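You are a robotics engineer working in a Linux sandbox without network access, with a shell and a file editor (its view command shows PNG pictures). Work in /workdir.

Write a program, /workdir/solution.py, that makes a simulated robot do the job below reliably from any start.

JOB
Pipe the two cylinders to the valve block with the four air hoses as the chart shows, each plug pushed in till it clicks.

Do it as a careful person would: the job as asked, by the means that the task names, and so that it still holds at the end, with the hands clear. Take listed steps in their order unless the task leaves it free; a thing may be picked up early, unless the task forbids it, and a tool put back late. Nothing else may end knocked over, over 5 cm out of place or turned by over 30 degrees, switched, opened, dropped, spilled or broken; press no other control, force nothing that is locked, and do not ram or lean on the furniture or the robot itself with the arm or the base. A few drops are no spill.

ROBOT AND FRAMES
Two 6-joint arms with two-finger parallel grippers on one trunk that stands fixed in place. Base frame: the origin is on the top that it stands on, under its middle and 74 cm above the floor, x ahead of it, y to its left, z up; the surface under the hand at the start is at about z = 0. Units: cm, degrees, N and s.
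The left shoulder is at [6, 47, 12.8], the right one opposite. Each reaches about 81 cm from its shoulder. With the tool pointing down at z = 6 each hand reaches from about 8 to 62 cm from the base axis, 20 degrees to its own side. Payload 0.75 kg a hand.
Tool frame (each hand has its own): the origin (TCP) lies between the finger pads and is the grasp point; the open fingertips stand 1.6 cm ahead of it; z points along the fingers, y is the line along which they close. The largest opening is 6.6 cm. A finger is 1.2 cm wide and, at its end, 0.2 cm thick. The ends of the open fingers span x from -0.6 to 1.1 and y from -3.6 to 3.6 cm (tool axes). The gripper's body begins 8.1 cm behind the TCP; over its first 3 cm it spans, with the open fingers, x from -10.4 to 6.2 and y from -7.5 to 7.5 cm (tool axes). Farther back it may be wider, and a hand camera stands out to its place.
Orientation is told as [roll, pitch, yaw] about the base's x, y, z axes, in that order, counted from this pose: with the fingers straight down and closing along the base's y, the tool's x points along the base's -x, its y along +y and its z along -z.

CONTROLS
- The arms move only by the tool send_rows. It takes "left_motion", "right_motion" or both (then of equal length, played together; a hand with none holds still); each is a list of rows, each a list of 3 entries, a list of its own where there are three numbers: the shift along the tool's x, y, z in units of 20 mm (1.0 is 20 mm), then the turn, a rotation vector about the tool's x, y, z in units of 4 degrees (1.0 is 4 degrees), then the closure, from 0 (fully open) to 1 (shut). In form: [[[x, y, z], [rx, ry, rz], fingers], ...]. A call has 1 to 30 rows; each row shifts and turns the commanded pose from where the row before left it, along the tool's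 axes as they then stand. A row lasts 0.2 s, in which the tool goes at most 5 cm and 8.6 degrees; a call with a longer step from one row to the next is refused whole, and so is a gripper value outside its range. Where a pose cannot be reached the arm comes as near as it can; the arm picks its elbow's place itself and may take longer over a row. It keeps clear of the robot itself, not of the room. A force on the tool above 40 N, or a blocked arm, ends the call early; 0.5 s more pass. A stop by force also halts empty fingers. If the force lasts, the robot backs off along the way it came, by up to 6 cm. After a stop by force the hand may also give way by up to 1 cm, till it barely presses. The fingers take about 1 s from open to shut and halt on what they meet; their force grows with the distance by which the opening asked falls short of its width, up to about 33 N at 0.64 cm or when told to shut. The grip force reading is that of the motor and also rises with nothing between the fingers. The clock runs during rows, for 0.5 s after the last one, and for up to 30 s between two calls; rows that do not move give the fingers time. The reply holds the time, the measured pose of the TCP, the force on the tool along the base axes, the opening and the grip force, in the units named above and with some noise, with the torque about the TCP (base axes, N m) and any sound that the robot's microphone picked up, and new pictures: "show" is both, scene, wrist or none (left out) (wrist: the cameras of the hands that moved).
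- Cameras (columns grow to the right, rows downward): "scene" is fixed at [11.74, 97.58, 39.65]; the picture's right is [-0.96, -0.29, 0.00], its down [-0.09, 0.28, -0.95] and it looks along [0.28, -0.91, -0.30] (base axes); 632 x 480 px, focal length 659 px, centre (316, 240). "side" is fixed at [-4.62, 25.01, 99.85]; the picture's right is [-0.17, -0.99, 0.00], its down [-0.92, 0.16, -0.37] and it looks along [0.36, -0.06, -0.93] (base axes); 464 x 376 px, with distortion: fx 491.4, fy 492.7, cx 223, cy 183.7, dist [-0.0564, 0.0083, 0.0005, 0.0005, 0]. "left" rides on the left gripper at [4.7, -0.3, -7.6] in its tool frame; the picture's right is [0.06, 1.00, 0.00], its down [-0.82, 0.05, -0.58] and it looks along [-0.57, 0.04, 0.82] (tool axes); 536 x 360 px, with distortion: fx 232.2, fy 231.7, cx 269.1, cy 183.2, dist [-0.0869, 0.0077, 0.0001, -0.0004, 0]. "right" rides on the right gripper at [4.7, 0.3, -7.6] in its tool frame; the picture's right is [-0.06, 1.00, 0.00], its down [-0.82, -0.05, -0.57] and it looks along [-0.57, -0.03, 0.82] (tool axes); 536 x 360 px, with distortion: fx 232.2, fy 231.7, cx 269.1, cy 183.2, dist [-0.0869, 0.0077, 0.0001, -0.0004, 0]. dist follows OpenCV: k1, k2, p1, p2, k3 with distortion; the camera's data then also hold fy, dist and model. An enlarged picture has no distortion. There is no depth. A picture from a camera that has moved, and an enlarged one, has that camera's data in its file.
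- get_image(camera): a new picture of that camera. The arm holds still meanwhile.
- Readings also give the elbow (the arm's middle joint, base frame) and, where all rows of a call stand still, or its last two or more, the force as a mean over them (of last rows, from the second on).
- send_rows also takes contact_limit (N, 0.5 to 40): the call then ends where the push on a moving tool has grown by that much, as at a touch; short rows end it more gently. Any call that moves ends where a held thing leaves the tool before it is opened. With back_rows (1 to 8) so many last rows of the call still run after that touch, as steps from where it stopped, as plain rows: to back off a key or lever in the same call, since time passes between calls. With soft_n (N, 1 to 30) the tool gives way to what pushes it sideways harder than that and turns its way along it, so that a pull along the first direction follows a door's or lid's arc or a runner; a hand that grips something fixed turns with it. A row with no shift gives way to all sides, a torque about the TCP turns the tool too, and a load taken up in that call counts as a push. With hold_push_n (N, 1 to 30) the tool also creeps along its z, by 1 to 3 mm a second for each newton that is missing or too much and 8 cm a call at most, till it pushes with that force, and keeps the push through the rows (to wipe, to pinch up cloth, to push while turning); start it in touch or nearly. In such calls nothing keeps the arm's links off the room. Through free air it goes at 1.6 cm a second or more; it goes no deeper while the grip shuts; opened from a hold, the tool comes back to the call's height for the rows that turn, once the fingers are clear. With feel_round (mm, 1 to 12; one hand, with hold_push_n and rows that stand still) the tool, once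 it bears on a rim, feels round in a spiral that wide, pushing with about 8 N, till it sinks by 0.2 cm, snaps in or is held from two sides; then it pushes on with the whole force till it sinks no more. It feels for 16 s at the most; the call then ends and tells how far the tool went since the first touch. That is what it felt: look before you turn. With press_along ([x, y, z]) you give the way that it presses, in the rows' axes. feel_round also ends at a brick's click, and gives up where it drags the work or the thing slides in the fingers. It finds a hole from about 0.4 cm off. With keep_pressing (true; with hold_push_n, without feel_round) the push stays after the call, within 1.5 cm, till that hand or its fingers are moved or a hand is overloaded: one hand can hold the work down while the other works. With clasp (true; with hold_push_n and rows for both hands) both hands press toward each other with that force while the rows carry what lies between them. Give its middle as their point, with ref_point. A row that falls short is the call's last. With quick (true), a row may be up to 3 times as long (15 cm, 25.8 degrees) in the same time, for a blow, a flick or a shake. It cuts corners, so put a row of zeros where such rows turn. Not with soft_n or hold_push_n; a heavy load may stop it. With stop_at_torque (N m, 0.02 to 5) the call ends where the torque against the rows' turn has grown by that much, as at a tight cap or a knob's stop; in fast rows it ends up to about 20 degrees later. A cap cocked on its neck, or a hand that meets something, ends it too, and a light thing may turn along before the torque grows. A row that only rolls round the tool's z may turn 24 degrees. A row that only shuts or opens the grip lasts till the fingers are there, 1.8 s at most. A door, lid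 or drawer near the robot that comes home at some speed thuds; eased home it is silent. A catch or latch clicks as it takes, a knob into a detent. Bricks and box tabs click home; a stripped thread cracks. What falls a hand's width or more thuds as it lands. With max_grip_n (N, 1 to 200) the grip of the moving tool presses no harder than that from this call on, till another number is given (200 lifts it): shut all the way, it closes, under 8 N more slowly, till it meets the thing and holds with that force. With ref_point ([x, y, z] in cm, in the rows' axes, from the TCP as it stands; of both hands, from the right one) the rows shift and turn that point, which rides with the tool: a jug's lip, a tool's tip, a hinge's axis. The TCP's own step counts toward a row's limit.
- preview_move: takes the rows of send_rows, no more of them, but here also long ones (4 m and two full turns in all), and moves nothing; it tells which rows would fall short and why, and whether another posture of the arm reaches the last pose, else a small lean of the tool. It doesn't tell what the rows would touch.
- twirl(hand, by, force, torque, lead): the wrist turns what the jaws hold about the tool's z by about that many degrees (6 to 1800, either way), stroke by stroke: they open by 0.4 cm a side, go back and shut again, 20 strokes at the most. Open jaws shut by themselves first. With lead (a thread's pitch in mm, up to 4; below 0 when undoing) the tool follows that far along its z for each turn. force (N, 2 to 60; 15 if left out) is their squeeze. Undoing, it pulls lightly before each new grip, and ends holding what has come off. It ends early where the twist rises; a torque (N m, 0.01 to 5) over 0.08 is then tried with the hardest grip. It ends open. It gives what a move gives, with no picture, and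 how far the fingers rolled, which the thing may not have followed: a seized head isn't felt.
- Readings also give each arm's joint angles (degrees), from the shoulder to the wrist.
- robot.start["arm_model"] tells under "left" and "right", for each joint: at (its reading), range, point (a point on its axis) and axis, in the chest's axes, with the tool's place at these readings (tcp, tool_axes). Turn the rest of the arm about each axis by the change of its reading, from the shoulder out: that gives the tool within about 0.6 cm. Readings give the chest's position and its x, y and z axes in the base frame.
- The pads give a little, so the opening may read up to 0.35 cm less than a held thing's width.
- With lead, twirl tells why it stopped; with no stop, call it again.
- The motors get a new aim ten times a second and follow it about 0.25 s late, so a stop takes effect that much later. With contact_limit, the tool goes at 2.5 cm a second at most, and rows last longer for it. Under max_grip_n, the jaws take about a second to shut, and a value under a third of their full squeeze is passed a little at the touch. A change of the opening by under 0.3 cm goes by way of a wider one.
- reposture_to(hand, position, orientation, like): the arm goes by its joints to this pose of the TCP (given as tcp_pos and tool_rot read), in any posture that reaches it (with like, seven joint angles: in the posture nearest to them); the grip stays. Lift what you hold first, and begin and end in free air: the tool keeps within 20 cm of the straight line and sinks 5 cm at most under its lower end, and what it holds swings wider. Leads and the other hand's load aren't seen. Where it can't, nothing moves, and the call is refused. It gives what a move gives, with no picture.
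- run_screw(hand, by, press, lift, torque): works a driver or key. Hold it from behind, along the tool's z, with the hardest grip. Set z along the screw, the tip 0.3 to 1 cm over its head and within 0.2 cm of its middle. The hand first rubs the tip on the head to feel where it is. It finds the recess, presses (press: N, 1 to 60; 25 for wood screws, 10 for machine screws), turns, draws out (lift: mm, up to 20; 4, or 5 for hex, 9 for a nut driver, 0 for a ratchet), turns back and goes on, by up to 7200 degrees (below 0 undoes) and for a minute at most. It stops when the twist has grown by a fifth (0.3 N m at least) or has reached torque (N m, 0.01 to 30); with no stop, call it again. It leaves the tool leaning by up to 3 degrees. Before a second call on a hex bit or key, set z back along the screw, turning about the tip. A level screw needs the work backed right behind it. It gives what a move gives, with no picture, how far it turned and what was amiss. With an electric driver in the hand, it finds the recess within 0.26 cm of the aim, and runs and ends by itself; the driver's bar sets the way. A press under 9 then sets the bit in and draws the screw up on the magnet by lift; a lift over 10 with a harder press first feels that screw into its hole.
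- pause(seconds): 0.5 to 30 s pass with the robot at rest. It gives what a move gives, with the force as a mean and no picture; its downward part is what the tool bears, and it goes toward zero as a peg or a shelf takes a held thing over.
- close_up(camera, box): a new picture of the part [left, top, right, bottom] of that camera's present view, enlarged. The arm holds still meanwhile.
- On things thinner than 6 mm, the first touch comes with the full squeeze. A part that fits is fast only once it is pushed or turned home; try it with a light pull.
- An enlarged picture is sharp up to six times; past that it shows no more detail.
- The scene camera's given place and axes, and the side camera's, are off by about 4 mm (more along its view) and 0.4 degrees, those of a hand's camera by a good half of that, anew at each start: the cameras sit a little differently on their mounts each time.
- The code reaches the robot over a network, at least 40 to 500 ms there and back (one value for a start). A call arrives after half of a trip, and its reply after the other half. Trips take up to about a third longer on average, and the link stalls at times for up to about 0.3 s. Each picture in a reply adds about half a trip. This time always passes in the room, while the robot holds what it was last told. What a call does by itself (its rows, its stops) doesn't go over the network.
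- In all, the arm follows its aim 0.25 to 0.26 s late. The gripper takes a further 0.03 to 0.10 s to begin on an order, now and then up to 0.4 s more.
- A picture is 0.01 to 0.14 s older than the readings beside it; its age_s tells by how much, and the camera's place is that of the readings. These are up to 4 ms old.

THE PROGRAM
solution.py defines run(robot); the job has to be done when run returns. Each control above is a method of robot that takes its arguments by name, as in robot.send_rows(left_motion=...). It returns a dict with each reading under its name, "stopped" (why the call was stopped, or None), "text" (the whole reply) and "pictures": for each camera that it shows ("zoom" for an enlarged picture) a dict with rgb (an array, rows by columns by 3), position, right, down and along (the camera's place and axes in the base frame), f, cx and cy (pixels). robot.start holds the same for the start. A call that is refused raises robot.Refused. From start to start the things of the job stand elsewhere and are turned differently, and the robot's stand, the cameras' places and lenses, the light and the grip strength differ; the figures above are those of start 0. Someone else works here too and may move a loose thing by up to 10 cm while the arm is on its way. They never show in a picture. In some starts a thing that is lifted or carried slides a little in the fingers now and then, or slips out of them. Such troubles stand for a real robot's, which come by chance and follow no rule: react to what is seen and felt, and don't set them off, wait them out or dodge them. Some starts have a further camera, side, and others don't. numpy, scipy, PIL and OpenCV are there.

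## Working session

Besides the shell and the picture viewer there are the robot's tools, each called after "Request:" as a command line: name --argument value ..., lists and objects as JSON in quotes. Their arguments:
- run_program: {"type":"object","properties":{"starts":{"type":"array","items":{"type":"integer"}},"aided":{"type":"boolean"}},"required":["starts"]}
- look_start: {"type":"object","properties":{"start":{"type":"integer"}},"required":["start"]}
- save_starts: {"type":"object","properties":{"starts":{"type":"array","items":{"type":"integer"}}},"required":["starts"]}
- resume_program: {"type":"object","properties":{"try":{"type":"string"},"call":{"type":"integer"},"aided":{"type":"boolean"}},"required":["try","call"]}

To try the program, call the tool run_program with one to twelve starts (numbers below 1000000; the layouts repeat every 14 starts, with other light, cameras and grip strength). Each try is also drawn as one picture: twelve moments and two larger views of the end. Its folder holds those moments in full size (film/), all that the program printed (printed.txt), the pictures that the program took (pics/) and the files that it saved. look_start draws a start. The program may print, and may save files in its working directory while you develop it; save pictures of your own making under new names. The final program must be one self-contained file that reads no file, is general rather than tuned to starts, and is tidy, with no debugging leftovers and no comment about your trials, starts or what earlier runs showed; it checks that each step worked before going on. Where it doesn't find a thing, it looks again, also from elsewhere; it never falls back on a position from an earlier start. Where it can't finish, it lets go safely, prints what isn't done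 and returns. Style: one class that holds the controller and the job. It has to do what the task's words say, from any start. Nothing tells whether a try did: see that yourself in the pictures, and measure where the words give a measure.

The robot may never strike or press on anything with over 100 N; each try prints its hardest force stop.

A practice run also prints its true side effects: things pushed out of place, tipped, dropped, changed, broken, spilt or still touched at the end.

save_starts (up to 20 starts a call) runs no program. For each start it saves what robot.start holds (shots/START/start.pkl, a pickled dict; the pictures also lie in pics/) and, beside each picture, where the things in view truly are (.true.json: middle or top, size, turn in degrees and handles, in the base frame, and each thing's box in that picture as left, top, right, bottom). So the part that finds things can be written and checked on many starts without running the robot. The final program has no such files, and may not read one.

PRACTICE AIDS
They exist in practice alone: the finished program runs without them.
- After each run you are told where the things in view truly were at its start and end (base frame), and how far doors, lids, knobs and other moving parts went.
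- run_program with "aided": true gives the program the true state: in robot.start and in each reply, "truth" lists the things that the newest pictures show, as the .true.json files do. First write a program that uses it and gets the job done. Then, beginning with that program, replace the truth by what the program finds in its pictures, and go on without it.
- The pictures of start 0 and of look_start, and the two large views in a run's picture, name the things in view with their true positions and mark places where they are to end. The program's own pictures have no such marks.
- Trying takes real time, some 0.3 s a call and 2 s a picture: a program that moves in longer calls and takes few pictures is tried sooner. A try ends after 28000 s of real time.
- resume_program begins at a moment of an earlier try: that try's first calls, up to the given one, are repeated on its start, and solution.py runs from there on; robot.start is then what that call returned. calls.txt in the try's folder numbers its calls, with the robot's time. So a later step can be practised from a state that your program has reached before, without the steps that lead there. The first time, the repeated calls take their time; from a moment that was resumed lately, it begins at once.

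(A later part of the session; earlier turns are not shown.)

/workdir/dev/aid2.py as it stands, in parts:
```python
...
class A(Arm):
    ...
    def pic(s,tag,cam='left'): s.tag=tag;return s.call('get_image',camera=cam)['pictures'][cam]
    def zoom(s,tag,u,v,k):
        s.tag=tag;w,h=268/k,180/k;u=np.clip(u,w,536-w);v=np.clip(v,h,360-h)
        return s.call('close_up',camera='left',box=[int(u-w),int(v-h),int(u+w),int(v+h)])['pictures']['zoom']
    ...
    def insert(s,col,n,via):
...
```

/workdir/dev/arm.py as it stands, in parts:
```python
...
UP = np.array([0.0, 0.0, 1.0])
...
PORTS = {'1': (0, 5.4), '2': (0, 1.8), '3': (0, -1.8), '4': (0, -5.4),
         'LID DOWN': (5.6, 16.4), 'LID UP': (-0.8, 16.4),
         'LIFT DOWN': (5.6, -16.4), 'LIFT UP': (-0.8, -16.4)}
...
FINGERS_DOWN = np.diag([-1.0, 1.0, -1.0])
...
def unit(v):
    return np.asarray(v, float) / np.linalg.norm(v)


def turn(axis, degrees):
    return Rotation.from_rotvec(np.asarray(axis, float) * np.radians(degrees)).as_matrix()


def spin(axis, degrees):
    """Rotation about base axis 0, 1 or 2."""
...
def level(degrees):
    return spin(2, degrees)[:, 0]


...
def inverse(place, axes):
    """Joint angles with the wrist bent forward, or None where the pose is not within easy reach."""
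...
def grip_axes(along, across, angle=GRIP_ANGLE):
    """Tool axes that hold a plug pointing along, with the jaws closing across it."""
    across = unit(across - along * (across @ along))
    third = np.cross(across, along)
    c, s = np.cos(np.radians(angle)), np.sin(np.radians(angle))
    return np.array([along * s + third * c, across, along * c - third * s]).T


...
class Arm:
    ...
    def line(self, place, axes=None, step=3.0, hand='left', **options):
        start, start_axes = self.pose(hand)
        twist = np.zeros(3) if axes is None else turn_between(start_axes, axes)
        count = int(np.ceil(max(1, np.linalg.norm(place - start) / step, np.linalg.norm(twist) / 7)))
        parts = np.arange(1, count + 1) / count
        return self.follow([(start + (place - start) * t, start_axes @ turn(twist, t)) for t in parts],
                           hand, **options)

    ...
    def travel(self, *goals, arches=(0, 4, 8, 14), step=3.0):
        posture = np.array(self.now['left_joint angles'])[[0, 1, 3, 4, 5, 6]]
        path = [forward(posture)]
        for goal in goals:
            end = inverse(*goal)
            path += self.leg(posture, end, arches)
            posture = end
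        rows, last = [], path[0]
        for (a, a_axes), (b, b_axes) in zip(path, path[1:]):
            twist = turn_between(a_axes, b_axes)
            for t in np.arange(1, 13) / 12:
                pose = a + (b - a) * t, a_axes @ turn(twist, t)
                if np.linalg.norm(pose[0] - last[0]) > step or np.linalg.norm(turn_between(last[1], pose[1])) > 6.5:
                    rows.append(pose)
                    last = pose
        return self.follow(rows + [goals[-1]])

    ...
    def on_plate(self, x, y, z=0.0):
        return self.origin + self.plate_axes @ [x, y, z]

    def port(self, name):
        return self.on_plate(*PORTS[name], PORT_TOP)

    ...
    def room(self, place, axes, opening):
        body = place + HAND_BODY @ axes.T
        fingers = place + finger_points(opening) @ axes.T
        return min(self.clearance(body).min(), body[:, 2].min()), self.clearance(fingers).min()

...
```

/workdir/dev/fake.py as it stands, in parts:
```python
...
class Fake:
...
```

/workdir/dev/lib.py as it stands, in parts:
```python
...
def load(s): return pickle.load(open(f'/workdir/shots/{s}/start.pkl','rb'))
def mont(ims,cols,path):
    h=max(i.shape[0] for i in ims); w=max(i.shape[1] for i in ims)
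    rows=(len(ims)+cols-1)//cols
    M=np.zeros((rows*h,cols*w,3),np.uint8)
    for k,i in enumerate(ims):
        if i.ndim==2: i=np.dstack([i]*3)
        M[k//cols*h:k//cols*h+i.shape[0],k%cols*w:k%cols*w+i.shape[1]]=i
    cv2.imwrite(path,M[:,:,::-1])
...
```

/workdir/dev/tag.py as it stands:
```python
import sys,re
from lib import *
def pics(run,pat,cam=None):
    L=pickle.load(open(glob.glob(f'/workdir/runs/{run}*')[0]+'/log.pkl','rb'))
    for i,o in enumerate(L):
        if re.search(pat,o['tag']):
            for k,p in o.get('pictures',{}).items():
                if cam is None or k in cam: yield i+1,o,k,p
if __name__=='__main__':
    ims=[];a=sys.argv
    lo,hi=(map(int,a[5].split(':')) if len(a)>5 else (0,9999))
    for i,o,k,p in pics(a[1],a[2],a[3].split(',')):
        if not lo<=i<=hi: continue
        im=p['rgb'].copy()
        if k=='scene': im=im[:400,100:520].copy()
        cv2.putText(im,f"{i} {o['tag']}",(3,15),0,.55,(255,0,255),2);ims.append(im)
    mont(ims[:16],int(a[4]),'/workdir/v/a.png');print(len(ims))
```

View /workdir/runs/011_start10/film.png

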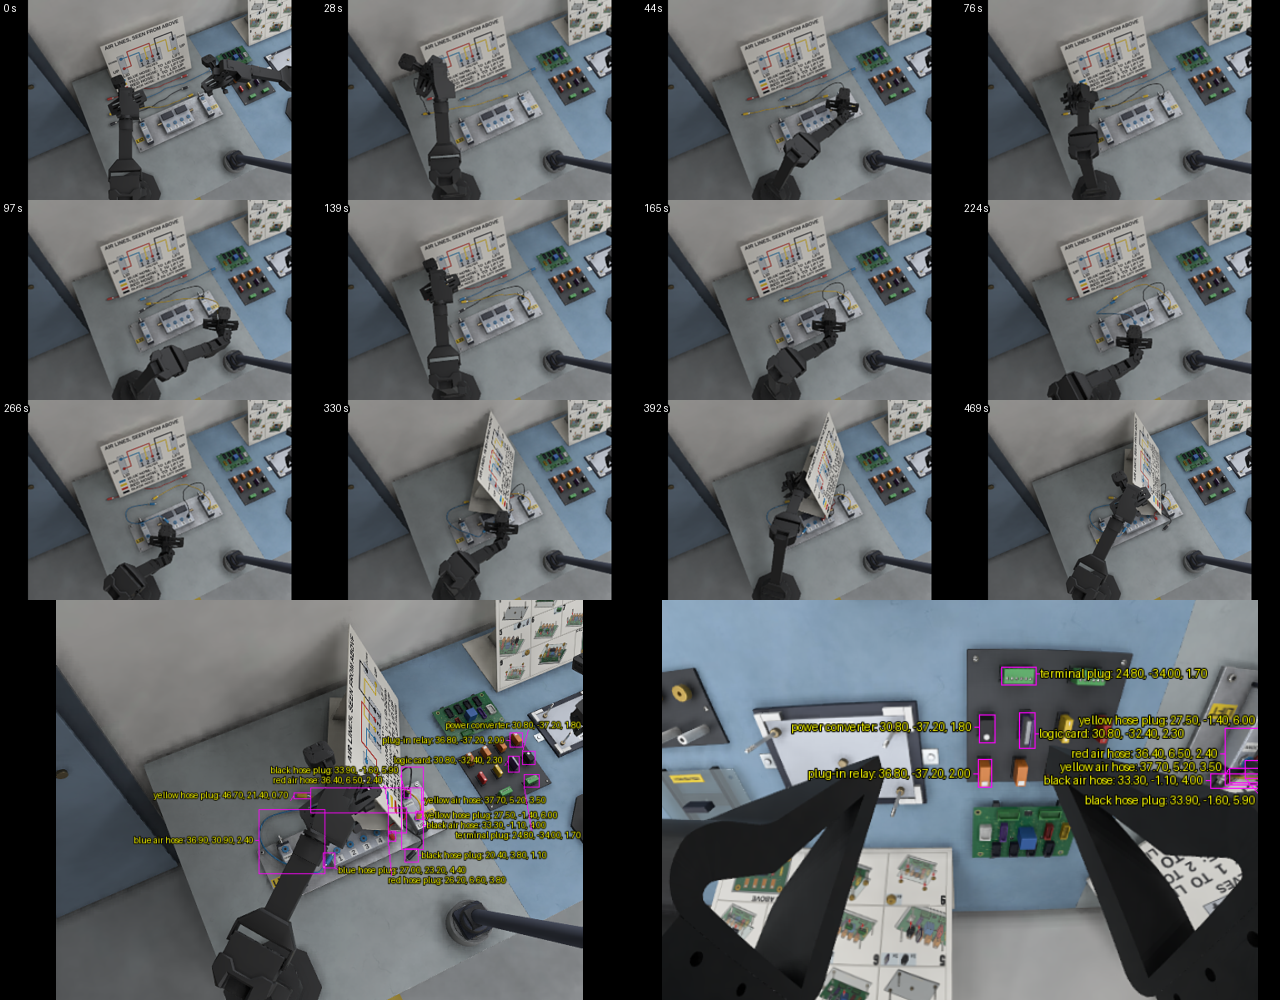

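```bash
cd /workdir/dev; sed 's/array//g' ../runs/011_start10/printed.txt | sed -n '8,42p' | cut -c1-140; python - <<'E'
from tag import *
L=pickle.load(open('/workdir/runs/011_start10/log.pkl','rb'))
for i in(18,19,20,21,22,23,24): print(i+1,L[i]['left_joint angles'] if 'left_joint angles' in L[i] else '')
ims=[]
for i,o,k,p in pics('011_start10','^(hover black LIFT|pre0 red|held red|survey red|hover red|pre2 red)'):
    im=p['rgb'].copy();cv2.putText(im,f"{i} {o['tag']}",(3,15),0,.55,(255,0,255),2);ims.append(im)
    print(i,o['tag'],[(t['centre'],t.get('yaw')) for t in o.get('truth',[]) if 'chart' in t['name']])
mont(ims[:9],3,'/workdir/v/a.png')
E
```

```text
    yellow [([18.7, 43.0, 0.6], [0.2, 1.0, 0.0]), ([11.0, 2.1, 0.6], [0.0, -1.0, 0.0])]
    red [([27.0, 41.1, 0.7], [0.1, 1.0, 0.0]), ([22.5, -0.2, 0.7], [-0.1, -1.0, 0.0])]
    blue [([19.6, 25.8, 0.6], [0.0, 1.0, 0.0]), ([19.6, -16.2, 0.6], [0.0, -1.0, 0.0])]
== pick black [41.9 44.5  0.6] [0. 1. 0.] 0.0 0
    leg 9.5 [ 20.  12. 107. -29.  74. -58.]
8 go 13.5 [42.38, 43.47, 9.01] [0.6, 29.3, -89.4] F [0.7, -0.5, 0.7] w 2.79  
11 pre1 black 15.1 [42.09, 43.72, 3.91] [0.2, 30.0, -90.0] F [0.3, 0.2, 1.3] w 2.79  
13 down 16.5 [41.83, 43.84, 2.23] [0.2, 30.0, -90.0] F [0.6, 0.3, 1.9] w 2.79  
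14 down 18.0 [41.84, 43.81, 1.83] [-0.1, 30.2, -90.7] F [0.8, -0.4, 0.0] w 2.78 stopped in row 4 (left hand): the force on the tool changed 
15 down 18.9 [41.68, 43.83, 1.84] [-0.4, 30.2, -90.6] F [-0.8, 0.6, -0.3] w 1.17  
16 down 19.8 [41.68, 43.83, 1.84] [-0.4, 30.2, -90.6] F [-0.8, 0.7, 0.6] w 1.17  
17 down 21.1 [41.36, 43.99, 7.85] [-1.6, 30.6, -91.0] F [0.0, 0.7, -2.8] w 1.17  
    (([41.6, 44.9,  6.8]), ([0., 1., 0.]))
    leg 7.7 [ 19.   4.  96. -28.  92. -70.]
    leg 16.7 [  4.  -7.  72.   5.  98. -15.]
    leg 19.7 [ 19.   4.  60. -20. 105.  57.]
19 hang 27.5 [43.99, 41.1, 37.85] [-1.1, -22.2, 45.1] F [-3.6, 2.9, -5.1] w 1.17  
    entry LIFT DOWN (0.1, -30)
    leg 16.9 [ 52.  36.  40. -23. 103.  86.]
    leg 8.3 [ 75.  17. 106. -82.  38. 106.]
20 carry 33.3 [31.71, 0.36, 12.13] [3.8, -59.2, -32.4] F [1.1, -4.0, -2.0] w 1.17  
21 carry 34.4 [32.39, -0.84, 10.4] [-2.2, -60.9, -28.5] F [-0.3, 1.8, 1.6] w 1.17  
    d [ 4.64  1.9  -1.53] [-0.16  0.   -0.99] [7]
25 settle 37.2 [37.43, 1.19, 9.36] [-2.6, -61.2, -28.4] F [0.0, 0.9, 1.2] w 1.17  
26 settle 38.1 [37.2, 1.17, 9.21] [-2.5, -61.0, -28.6] F [0.3, -0.8, 0.3] w 1.17  
    d [-0.17 -0.2  -0.12] [-0.15  0.   -0.99] [8]
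29 settle 39.5 [36.85, 1.12, 9.12] [-2.1, -60.7, -28.9] F [-0.6, 1.9, 0.7] w 1.17  
30 settle 40.4 [36.83, 1.19, 9.04] [-1.5, -60.5, -29.5] F [-0.8, 2.0, -0.6] w 1.17  
31 settle 41.3 [36.91, 0.94, 9.29] [-1.3, -60.5, -29.7] F [-1.9, 3.2, -1.1] w 1.17  
32 settle 42.2 [37.08, 1.06, 9.29] [-1.4, -60.4, -29.4] F [-0.1, -1.4, -0.9] w 1.17  
33 settle 43.1 [37.07, 1.07, 9.29] [-1.3, -60.4, -29.6] F [-1.1, 1.4, -0.5] w 1.17  
34 push 44.0 [37.08, 1.07, 9.29] [-1.4, -60.4, -29.4] F [0.3, 0.9, -0.8] w 1.17  
35 push 44.9 [37.07, 0.99, 9.36] [-2.2, -60.6, -28.7] F [-1.1, 1.5, 1.7] w 1.17  
36 push 45.7 [37.01, 0.91, 9.33] [-2.4, -60.9, -28.5] F [-0.2, 0.9, 0.9] w 1.17  
37 push 46.6 [37.0, 0.84, 9.23] [-2.7, -61.0, -28.3] F [0.1, 0.4, 1.8] w 1.17  
19 [18.7, 3.2, 0.0, 59.1, -20.0, 105.5, 56.1]
20 [74.7, 18.7, 0.0, 105.7, -82.0, 39.1, 105.9]
21 [73.6, 21.9, 0.0, 105.7, -90.7, 36.1, 116.1]
22 
23 
24 
25 [65.8, 22.9, 0.0, 106.8, -100.2, 30.3, 121.5]
22 hover black LIFT DOWN []
187 survey red []
190 pre0 red [([63.2, 15.0, 13.3], -90.0)]
193 pre2 red [([63.2, 15.0, 13.3], -90.0)]
199 held red [([61.2, 17.8, 13.3], -87.0)]
201 survey red []
204 pre0 red [([61.4, 17.5, 13.3], -87.0)]
207 pre2 red [([62.0, 16.7, 13.3], -89.0)]
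213 held red [([60.7, 18.6, 13.3], -86.0)]
218 hover red 3 []
280 survey red []
283 pre0 red [([48.5, 0.6, 17.0], -32.0)]
286 pre2 red [([49.8, 1.0, 16.5], -32.0)]
292 held red [([49.7, 1.0, 16.3], -31.0)]
294 survey red []
297 pre0 red [([49.1, 0.9, 17.0], -26.0)]
300 pre2 red [([49.7, 1.4, 16.2], -28.0)]
306 held red [([49.9, 1.7, 16.1], -28.0)]
```

View /workdir/v/a.png

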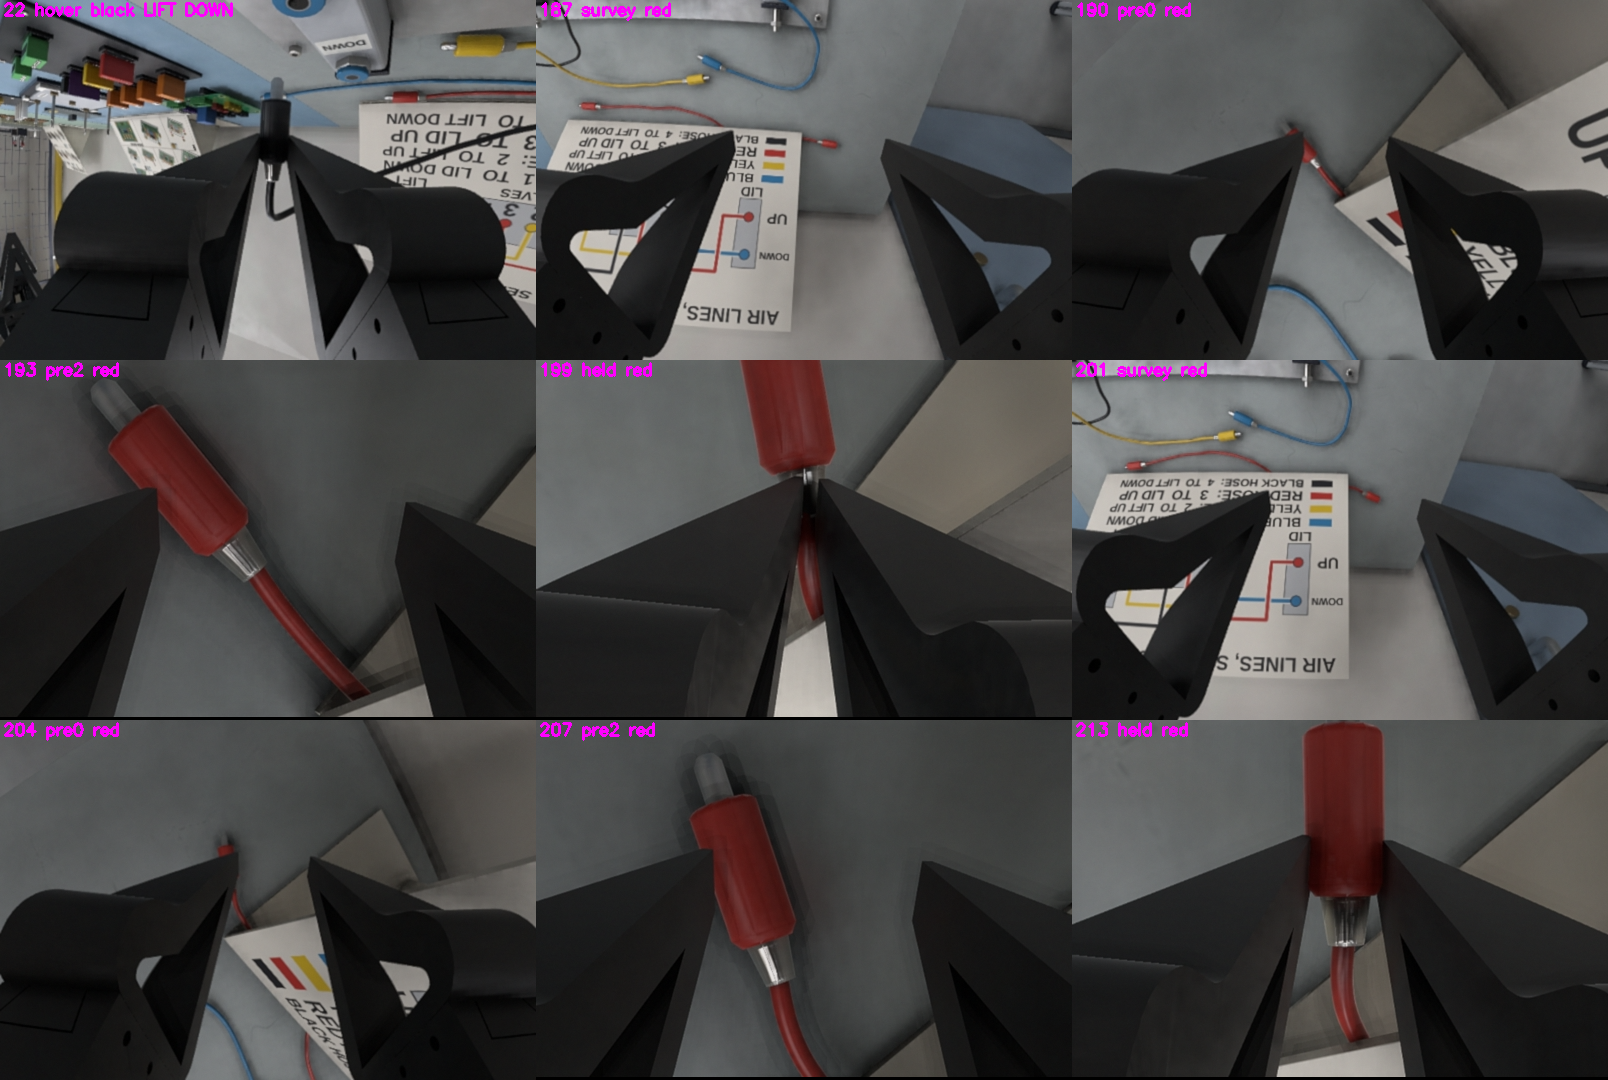

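```bash
cd /workdir
cat > dev/calrun.py <<'E'
from aid2 import *
def views(s,n=14):
    rng=np.random.default_rng(1);C=[]
    pts=np.array([s.port(p) for p in PORTS]);ct=np.array([4.74,-.29,-7.56])
    right=unit([.06,1,0]);along=unit([-.57,.04,.82]);down=np.cross(along,right)
    while len(C)<300:
        R=spin(2,rng.uniform(-120,60))@spin(1,-rng.uniform(-10,62))@spin(0,rng.uniform(-20,20))@FINGERS_DOWN
        aim=R@unit(along-down*.45);cam=s.on_plate(2,rng.uniform(-6,6),4.6)-aim*rng.uniform(22,34);p=cam-R@ct
        q=inverse(p,R)
        if q is None or p[2]<19 or min(s.room(p,R,6.6))<7: continue
        L=(pts-cam)@R;u=L@right/(L@along);v=L@down/(L@along)
        if ((abs(u)<1.1)&(v>-.75)&(v<-.2)).sum()>=6: C.append((q,p,R))
    out=[C[0]]
    while len(out)<n: out.append(max(C,key=lambda c:min(np.linalg.norm(c[0]-o[0]) for o in out)))
    return sorted(out,key=lambda c:c[0][5])
class X(A):
    def run(s):
        x=[t for t in s.truth if t['name'] in('plug-in relay',)][0]['centre'][0]-8.5
        s.origin=np.array([x,15,0]);print('O',s.origin)
        s.line(np.array([25,-40,25.]),FINGERS_DOWN,hand='right')
        s.travel((np.array([22,17,30.]),FINGERS_DOWN));s.pic('plate')
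        for q,p,R in views(s): s.tag='go';s.travel((p,R),step=4);s.pic('cal')
        s.travel((s.on_plate(12,21,29),FINGERS_DOWN));s.pic('survey');s.zoom('surveyz',300,120,3)
        a=unit([-.3,-1,0]);R=grip_axes(a,np.cross(-UP,a));R=turn(R[:,1],25)@R
        for hd,p in((20,(12,27,9)),(-20,(14,24,8))):
            R=grip_axes(-UP,np.cross(level(hd),-UP),50)
            if inverse(s.on_plate(*p),R) is not None: s.travel((s.on_plate(*p)+UP*5,R));s.pic('corner');s.zoom('cornerz',268,90,3)
if __name__=='__main__':
    from fake import Fake
    for n in(1,10,4): X(Fake(n)).run()
E
cat > solution.py <<'E'
import sys; sys.path.insert(0,'/workdir/dev')
from calrun import *
def run(robot):
    c=X(robot)
    try: c.run()
    finally: pickle.dump(c.log,open('log.pkl','wb'))
E
cd dev; python calrun.py 2>&1 | grep -E "leg|JUMP|UNR|Err|line" | cut -c1-60 | paste - - - | head -30
```

```text
    leg 11.6 [ 62.  -2.  79.  -0. 103.  62.]	    leg 12.7 [ 25.   9.  87.  36. 101. -97.]	    leg 12.6 [ 37. -20. 100.  17.  97.   6.]
    leg 13.0 [ 46.   2.  76.  15. 109.  11.]	    leg 9.5 [ 51. -33. 127.  12.  66.  19.]	    leg 8.2 [ 77. -24. 106.  -8.  85.  38.]
    leg 8.3 [ 69.  19.  53.  -0. 118.  40.]	    leg 9.9 [56. -3. 92.  5. 98. 47.]	    leg 8.7 [ 93. -33. 124. -23.  72.  56.]
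    leg 7.8 [ 59. -23. 121.   6.  64.  62.]	    leg 8.1 [119. -28. 133. -45.  75.  80.]	    leg 2.7 [ 69.  24.  59.  -2. 114.  90.]
    leg 9.1 [ 80. -12.  91. -10. 101.  93.]	    leg 10.2 [ 88. -24. 125. -24.  64. 106.]	    leg 8.2 [129.  -9. 120. -40.  97. 137.]
    leg 6.2 [ 24. -16.  95.  -0. 101.  24.]	    leg 4.6 [ 46. -35. 153. -59.  55.  99.]	    leg 17.4 [ 62.  -2.  79.  -0. 103.  62.]
    leg 8.0 [ -11.  -24.  134.   50.   81. -110.]	    leg 9.6 [ 20.  29.  57.  36. 112. -95.]	    leg 10.6 [ 12. -32. 126.  37.  73. -64.]
    leg 8.6 [ 31. -22. 111.  25.  74. -19.]	    leg 14.6 [ 31.   1.  79.  18. 101.  -6.]	    leg 12.0 [ 51. -28. 125.   4.  52.  10.]
    leg 13.1 [ 54.  24.  51.   1. 112.  23.]	    leg 16.4 [54.  1. 88. -5. 91. 51.]	    leg 11.5 [ 68. -26. 129. -21.  50.  59.]
    leg 9.3 [ 99. -29. 128. -42.  72.  60.]	    leg 6.2 [ 65.  34.  39.  -9. 115.  82.]	    leg 10.0 [ 79. -10. 112. -30.  75. 100.]
    leg 7.5 [ 78.  12.  69. -20.  99. 102.]	    leg 3.4 [111. -18. 129. -47.  86. 124.]	    leg 9.1 [ 18.   1.  76.  -0. 102.  18.]
    leg 11.9 [ 27. -16. 140. -66.  38.  95.]	    leg 14.1 [ 62.  -2.  79.  -0. 103.  62.]	    leg 11.5 [  -2.  -15.  121.   43.   90. -104.]
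    leg 12.1 [ 22.  18.  74.  36. 106. -97.]	    leg 8.9 [ 19. -33. 125.  35.  76. -77.]	    leg 7.5 [ 31. -32. 124.  22.  71. -19.]
    leg 10.6 [ 41.  10.  66.  14. 113.   6.]	    leg 13.7 [ 48.  -5. 102.  10.  79.  12.]	    leg 8.9 [ 63. -33. 129.  -4.  54.  25.]
    leg 10.4 [ 64.  28.  50.  -4. 117.  37.]	    leg 15.0 [60. -4. 94. -5. 91. 58.]	    leg 8.8 [105. -32. 136. -45.  67.  70.]
    leg 7.5 [ 61. -29. 126.  -7.  62.  77.]	    leg 11.2 [ 70.  28.  50.  -8. 111.  89.]	    leg 6.1 [ 88. -12. 113. -30.  80. 108.]
    leg 7.2 [121. -14. 125. -43.  92. 131.]	    leg 8.0 [ 21.  -8.  87.  -0. 101.  21.]	    leg 8.2 [ 34. -25. 147. -63.  44.  97.]
```

```bash
cd /workdir; ls; ls dev runs; cat solution.py; cat dev/calrun.py
```

```text
dev
pics
runs
shots
solution.py
start0
v
dev:
__pycache__
a.py
aid2.py
aided.py
arm.py
calrun.py
ctl.py
fake.py
lib.py
mont.py
plan.py
show.py
tag.py

runs:
002_start0
003_start7
004_start7
005_start7
006_start7
007_start13
007_start7
008_start13
009_start13
010_start13
011_start1
011_start10
import sys; sys.path.insert(0,'/workdir/dev')
from calrun import *
def run(robot):
    c=X(robot)
    try: c.run()
    finally: pickle.dump(c.log,open('log.pkl','wb'))
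from aid2 import *
def views(s,n=14):
    rng=np.random.default_rng(1);C=[]
    pts=np.array([s.port(p) for p in PORTS]);ct=np.array([4.74,-.29,-7.56])
    right=unit([.06,1,0]);along=unit([-.57,.04,.82]);down=np.cross(along,right)
    while len(C)<300:
        R=spin(2,rng.uniform(-120,60))@spin(1,-rng.uniform(-10,62))@spin(0,rng.uniform(-20,20))@FINGERS_DOWN
        aim=R@unit(along-down*.45);cam=s.on_plate(2,rng.uniform(-6,6),4.6)-aim*rng.uniform(22,34);p=cam-R@ct
        q=inverse(p,R)
        if q is None or p[2]<19 or min(s.room(p,R,6.6))<7: continue
        L=(pts-cam)@R;u=L@right/(L@along);v=L@down/(L@along)
        if ((abs(u)<1.1)&(v>-.75)&(v<-.2)).sum()>=6: C.append((q,p,R))
    out=[C[0]]
    while len(out)<n: out.append(max(C,key=lambda c:min(np.linalg.norm(c[0]-o[0]) for o in out)))
    return sorted(out,key=lambda c:c[0][5])
class X(A):
    def run(s):
        x=[t for t in s.truth if t['name'] in('plug-in relay',)][0]['centre'][0]-8.5
        s.origin=np.array([x,15,0]);print('O',s.origin)
        s.line(np.array([25,-40,25.]),FINGERS_DOWN,hand='right')
        s.travel((np.array([22,17,30.]),FINGERS_DOWN));s.pic('plate')
        for q,p,R in views(s): s.tag='go';s.travel((p,R),step=4);s.pic('cal')
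        s.travel((s.on_plate(12,21,29),FINGERS_DOWN));s.pic('survey');s.zoom('surveyz',300,120,3)
        a=unit([-.3,-1,0]);R=grip_axes(a,np.cross(-UP,a));R=turn(R[:,1],25)@R
        for hd,p in((20,(12,27,9)),(-20,(14,24,8))):
            R=grip_axes(-UP,np.cross(level(hd),-UP),50)
            if inverse(s.on_plate(*p),R) is not None: s.travel((s.on_plate(*p)+UP*5,R));s.pic('corner');s.zoom('cornerz',268,90,3)
if __name__=='__main__':
    from fake import Fake
    for n in(1,10,4): X(Fake(n)).run()
```

```bash
cd /workdir; cat dev/arm.py
```

```text
import cv2
import numpy as np
from scipy.optimize import least_squares
from scipy.spatial.transform import Rotation

UP = np.array([0.0, 0.0, 1.0])

# The plate, in its own frame: the origin lies on the table under the middle of the valve row.
PORTS = {'1': (0, 5.4), '2': (0, 1.8), '3': (0, -1.8), '4': (0, -5.4),
         'LID DOWN': (5.6, 16.4), 'LID UP': (-0.8, 16.4),
         'LIFT DOWN': (5.6, -16.4), 'LIFT UP': (-0.8, -16.4)}
PORT_TOP = 4.6
FITTINGS = np.array(
    [[-5.3, 9.7, -23, 23, 0, 0.8], [-2.8, 6.3, -7.6, 7.6, 0, 3.8], [3, 6.2, -6.6, 6.6, 0, 5],
     [2.4, 3.6, -9.8, 9.8, 1.6, 2.8]]
    + [box for y in (-16.4, 16.4) for box in ([-4, 7.6, y - 1.6, y + 1.6, 0, 3.9],
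                                              [7.6, 10.2, y - 0.6, y + 0.6, 1.6, 2.8])]
    + [[x - 0.9, x + 0.9, y - 0.9, y + 0.9, 0, PORT_TOP] for x, y in PORTS.values()])
CHART_EDGE, CHART_HALF_WIDTH, CHART_HEIGHT, CHART_LEAN = 25.2, 21.0, 26.5, np.radians(27)

# The chart's eight joints, from right to left, so that the hand never passes a finished loop.
JOINTS = [('black', 'LIFT DOWN'), ('yellow', 'LIFT UP'), ('black', '4'), ('blue', '1'),
          ('red', '3'), ('yellow', '2'), ('red', 'LID UP'), ('blue', 'LID DOWN')]
TAIL_HEADING = {'black': 68, 'yellow': 63, 'red': 62, 'blue': 66}

SHOULDER = np.array([6.0, 47.0, 12.8])
UPPER_ARM, FOREARM, HAND, ELBOW_OFFSET = 30.585, 30.0, 19.97, 11.227
JOINT_LOW = np.array([-175, -104, 2, -175, -105, -175.0])
JOINT_HIGH = np.array([175, 70, 178, 175, 126, 175.0])
FLANGE = np.array([[0, 0, 1.0], [0, 1, 0], [-1, 0, 0]])
FINGERS_DOWN = np.diag([-1.0, 1.0, -1.0])
FULL_OPENING = 6.6
GRIP_ANGLE = 60
GRIP_AHEAD = 1.2
PLUG_RADIUS, PLUG_HALF = 0.65, 2.2


def unit(v):
    return np.asarray(v, float) / np.linalg.norm(v)


def turn(axis, degrees):
    return Rotation.from_rotvec(np.asarray(axis, float) * np.radians(degrees)).as_matrix()


def spin(axis, degrees):
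    """Rotation about base axis 0, 1 or 2."""
    c, s = np.cos(np.radians(degrees)), np.sin(np.radians(degrees))
    i, j = (axis + 1) % 3, (axis + 2) % 3
    m = np.eye(3)
    m[i, i], m[i, j], m[j, i], m[j, j] = c, -s, s, c
    return m


def turn_between(a, b):
    """Rotation vector in degrees, about the axes of a, that turns a into b."""
    return Rotation.from_matrix(a.T @ b).as_rotvec(degrees=True)


def level(degrees):
    return spin(2, degrees)[:, 0]


def forward(q):
    base = spin(2, -q[0])
    elbow = SHOULDER + (base @ spin(1, q[1] + ELBOW_OFFSET))[:, 2] * UPPER_ARM
    fore = base @ spin(1, q[1] + q[2] - 90)
    axes = fore @ spin(0, -q[3]) @ spin(1, q[4]) @ spin(0, -q[5]) @ FLANGE
    return elbow + fore[:, 0] * FOREARM + axes[:, 2] * HAND, axes


def inverse(place, axes):
    """Joint angles with the wrist bent forward, or None where the pose is not within easy reach."""
    wrist = place - axes[:, 2] * HAND - SHOULDER
    far = np.linalg.norm(wrist)
    if not 14 < far < UPPER_ARM + FOREARM - 0.5 or np.hypot(*wrist[:2]) < 12:
        return None
    swing = np.degrees(np.arctan2(wrist[1], wrist[0]))
    rise = np.degrees(np.arcsin(wrist[2] / far))
    upper = np.degrees(np.arccos((UPPER_ARM ** 2 + far ** 2 - FOREARM ** 2) / (2 * UPPER_ARM * far)))
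    lower = np.degrees(np.arccos((FOREARM ** 2 + far ** 2 - UPPER_ARM ** 2) / (2 * FOREARM * far)))
    lift = 90 - rise - upper - ELBOW_OFFSET
    m = (spin(2, swing) @ spin(1, lower - rise)).T @ axes @ FLANGE.T
    q = np.array([-swing, lift, lower - rise + 90 - lift, -np.degrees(np.arctan2(m[1, 0], -m[2, 0])),
                  np.degrees(np.arccos(np.clip(m[0, 0], -1, 1))), -np.degrees(np.arctan2(m[0, 1], m[0, 2]))])
    easy = (q > JOINT_LOW + 6).all() and (q < JOINT_HIGH - 4).all() and q[2] > 22 and q[4] > 18
    return q if easy else None


def carry_wrist(q, place):
    """The first three joints that bring the TCP to place while the wrist's joints stay as in q."""
    q = q.copy()
    for _ in range(12):
        here = forward(q)[0]
        miss = place - here
        if miss @ miss < 1e-3:
            break
        slope = np.array([(forward(q + d)[0] - here) * 10 for d in np.eye(6)[:3] / 10]).T
        q[:3] += np.clip(np.linalg.solve(slope.T @ slope + 1e-4 * np.eye(3), slope.T @ miss), -10, 10)
    return q


def grip_axes(along, across, angle=GRIP_ANGLE):
    """Tool axes that hold a plug pointing along, with the jaws closing across it."""
    across = unit(across - along * (across @ along))
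    third = np.cross(across, along)
    c, s = np.cos(np.radians(angle)), np.sin(np.radians(angle))
    return np.array([along * s + third * c, across, along * c - third * s]).T


def lattice(x, y, z, counts):
    spans = [np.linspace(*span, n) for span, n in zip((x, y, z), counts)]
    return np.array(np.meshgrid(*spans)).reshape(3, -1).T


HAND_BODY = np.vstack([lattice((-2.2, 2.4), (-7.5, 7.5), (-10.8, -8.1), (3, 9, 2)),
                       lattice((4, 6.2), (-1.2, 1.2), (-9.6, -7.5), (2, 2, 2)),
                       lattice((-10.4, -4), (-2.3, 2.3), (-12.5, -8.6), (4, 3, 2)),
                       lattice((-2.7, 2.7), (-3, 3), (-21, -13), (2, 2, 3))])
FINGER_SECTIONS = ((1.6, -0.6, 0.6, 0, 0.2), (0.4, -0.8, 0.95, 0, 0.8), (-1, -1.1, 1.4, 0.1, 1.4),
                   (-2.5, -1.4, 1.9, 0.3, 2), (-4, -1.8, 2.3, 0.5, 2.4), (-5.5, -2, 2.6, 0.7, 2.6),
                   (-7, -1.5, 1.5, 0.8, 2.6))


def finger_points(opening):
    return np.array([[x, side * (opening / 2 + y), z] for z, x0, x1, y0, y1 in FINGER_SECTIONS
                     for side in (-1, 1) for x in (x0, x1) for y in (y0, y1)])


class Arm:
    def __init__(self, robot):
        self.robot = robot
        self.now = robot.start
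        self.closure = 0.0
        self.origin = np.array([23.0, 15.0, 0.0])
        self.plate_axes = np.eye(3)
        self.seated = {}

    # Moving

    def call(self, name, **arguments):
        reply = getattr(self.robot, name)(**arguments)
        if 'left_tcp_pos' in reply:
            self.now = reply
        return reply

    def pose(self, hand='left'):
        axes = Rotation.from_euler('xyz', self.now[hand + '_tool_rot'], degrees=True).as_matrix()
        return np.array(self.now[hand + '_tcp_pos']), axes @ FINGERS_DOWN

    def follow(self, poses, hand='left', **options):
        place, axes = self.pose(hand)
        closure = self.closure if hand == 'left' else 0.0
        rows = []
        for next_place, next_axes in poses:
            rows.append([(axes.T @ (next_place - place) / 2).tolist(),
                         (turn_between(axes, next_axes) / 4).tolist(), closure])
            place, axes = next_place, next_axes
        for first in range(0, len(rows), 30):
            reply = self.call('send_rows', **{hand + '_motion': rows[first:first + 30]}, **options)
            if reply['stopped']:
                break
        return reply

    def line(self, place, axes=None, step=3.0, hand='left', **options):
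        start, start_axes = self.pose(hand)
        twist = np.zeros(3) if axes is None else turn_between(start_axes, axes)
        count = int(np.ceil(max(1, np.linalg.norm(place - start) / step, np.linalg.norm(twist) / 7)))
        parts = np.arange(1, count + 1) / count
        return self.follow([(start + (place - start) * t, start_axes @ turn(twist, t)) for t in parts],
                           hand, **options)

    def shift(self, by, **options):
        return self.line(self.pose()[0] + by, **options)

    def grip(self, opening):
        self.closure = 1 - opening / FULL_OPENING
        return self.follow([self.pose()])

    def force(self):
        return np.array(self.now['left_ft_force'])

    def settle(self, place, tries=5):
        """Creeps onto a place. The force reading shows how far the command has run ahead of the tool."""
        for _ in range(tries):
            miss = place - self.pose()[0]
            if np.hypot(*miss[:2]) < 0.06 and abs(miss[2]) < 0.12 and np.hypot(*self.force()[:2]) < 2.5:
                break
            self.shift(miss * 1.1 + self.force() * [0.06, 0.06, 0], step=1.0)

    def leg(self, start, end, arches):
        """Poses between two postures: the wrist's joints turn evenly, the TCP runs straight or in an arch."""
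        first, last = forward(start)[0], forward(end)[0]
        best = None
        for arch in arches:
            postures = [carry_wrist(start + (end - start) * t,
                                    first + (last - first) * t + UP * arch * min(1, 4 * t, 4 - 4 * t))
                        for t in np.linspace(0, 1, 25)[1:]]
            poses = [forward(q) for q in postures]
            free = min(min(self.room(*pose, 3)) for pose in poses[1:-2])
            if not all((q > JOINT_LOW).all() and (q < JOINT_HIGH).all() for q in postures):
                free -= 10
            if best is None or free > best[0] + 0.3:
                best = free, poses
            if free > 2:
                break
        self.note('leg', round(best[0], 1), end.round())
        return best[1]

    def travel(self, *goals, arches=(0, 4, 8, 14), step=3.0):
        posture = np.array(self.now['left_joint angles'])[[0, 1, 3, 4, 5, 6]]
        path = [forward(posture)]
        for goal in goals:
            end = inverse(*goal)
            path += self.leg(posture, end, arches)
            posture = end
        rows, last = [], path[0]
        for (a, a_axes), (b, b_axes) in zip(path, path[1:]):
            twist = turn_between(a_axes, b_axes)
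            for t in np.arange(1, 13) / 12:
                pose = a + (b - a) * t, a_axes @ turn(twist, t)
                if np.linalg.norm(pose[0] - last[0]) > step or np.linalg.norm(turn_between(last[1], pose[1])) > 6.5:
                    rows.append(pose)
                    last = pose
        return self.follow(rows + [goals[-1]])

    def note(self, *words):
        pass

    # Room to move

    def on_plate(self, x, y, z=0.0):
        return self.origin + self.plate_axes @ [x, y, z]

    def port(self, name):
        return self.on_plate(*PORTS[name], PORT_TOP)

    def clearance(self, points):
        """Distance of each point from the fittings, the chart and the robot's own post and base."""
        local = (points - self.origin) @ self.plate_axes
        boxes = np.vstack([FITTINGS] + [[x - 0.7, x + 0.7, y - 0.7, y + 0.7, PORT_TOP, 9]
                                        for x, y in (PORTS[name] for name in self.seated)])
        out = np.maximum(boxes[:, 0::2] - local[:, None], local[:, None] - boxes[:, 1::2])
        fittings = (np.linalg.norm(np.maximum(out, 0), axis=2) + np.minimum(out.max(2), 0)).min(1)
        face = (CHART_EDGE - local[:, 0]) * np.cos(CHART_LEAN) + local[:, 2] * np.sin(CHART_LEAN)
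        chart = np.maximum.reduce([face, abs(local[:, 1]) - CHART_HALF_WIDTH, local[:, 2] - CHART_HEIGHT])
        post = np.hypot(points[:, 0], points[:, 1]) - 6
        base = np.hypot(*(points - SHOULDER)[:, :2].T) - np.where(points[:, 2] < 10, 11, 7)
        return np.minimum.reduce([fittings, chart, post, base])

    def room(self, place, axes, opening):
        body = place + HAND_BODY @ axes.T
        fingers = place + finger_points(opening) @ axes.T
        return min(self.clearance(body).min(), body[:, 2].min()), self.clearance(fingers).min()

    def plan_grasp(self, centre, along):
        """The best way to take a plug, as (cost, place, axes, opening, skew), or None."""
        best = None
        for skew in (0, 12, -12, 22, -22, 32, -32, 42, -42):
            opening = 2.8 + abs(skew) * 0.02
            aim = spin(2, skew) @ along
            for angle in (60, 65, 56):
                for lean in (0, 8, -8):
                    axes = turn(aim, lean) @ grip_axes(aim, np.cross(-UP, aim), angle)
                    place = centre - along * 0.15 - axes[:, 2] * GRIP_AHEAD
                    cost = abs(angle - 60) * 0.15 + abs(lean) * 0.12 + abs(skew) * 0.1
                    if best and cost > best[0]:
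                        continue
                    if inverse(place, axes) is None or inverse(place + UP * 7, axes) is None:
                        continue
                    body, fingers = self.room(place, axes, opening)
                    cost += 3 * max(0, 1.4 - body) + 3 * max(0, 0.8 - fingers)
                    if body > 0.5 and fingers > -0.1 and (best is None or cost < best[0]):
                        best = cost, place, axes, opening, skew
        return best

    def plan_entry(self, name, held_place, held_along):
        """The tool's axes for pushing the held plug straight down into a port, or None."""
        best = None
        wanted = -100 if name.startswith('LID') else -25
        for heading in range(-120, 46, 5):
            axes = grip_axes(-UP, np.cross(level(heading), -UP)) @ grip_axes(held_along, np.eye(3)[1]).T
            place = self.port(name) + UP * 1.2 - axes @ held_place
            q = inverse(place, axes)
            back = place - axes[:, 2] * 4
            if q is None or inverse(back + UP * 9, axes) is None or inverse(back, axes) is None:
                continue
            body, fingers = self.room(place, axes, 2.4)
            behind = self.room(back, axes, 2.4)[0]
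            cost = (abs(heading - wanted) * 0.02 + 2 * max(0, 2.5 - body) + 3 * max(0, 0.6 - fingers)
                    + max(0, 1.5 - behind) + 0.1 * max(0, 35 - q[4]))
            if body > 0.3 and fingers > 0 and (best is None or cost < best[0]):
                best = cost, axes, heading
        self.note('entry', name, best and best[::2])
```

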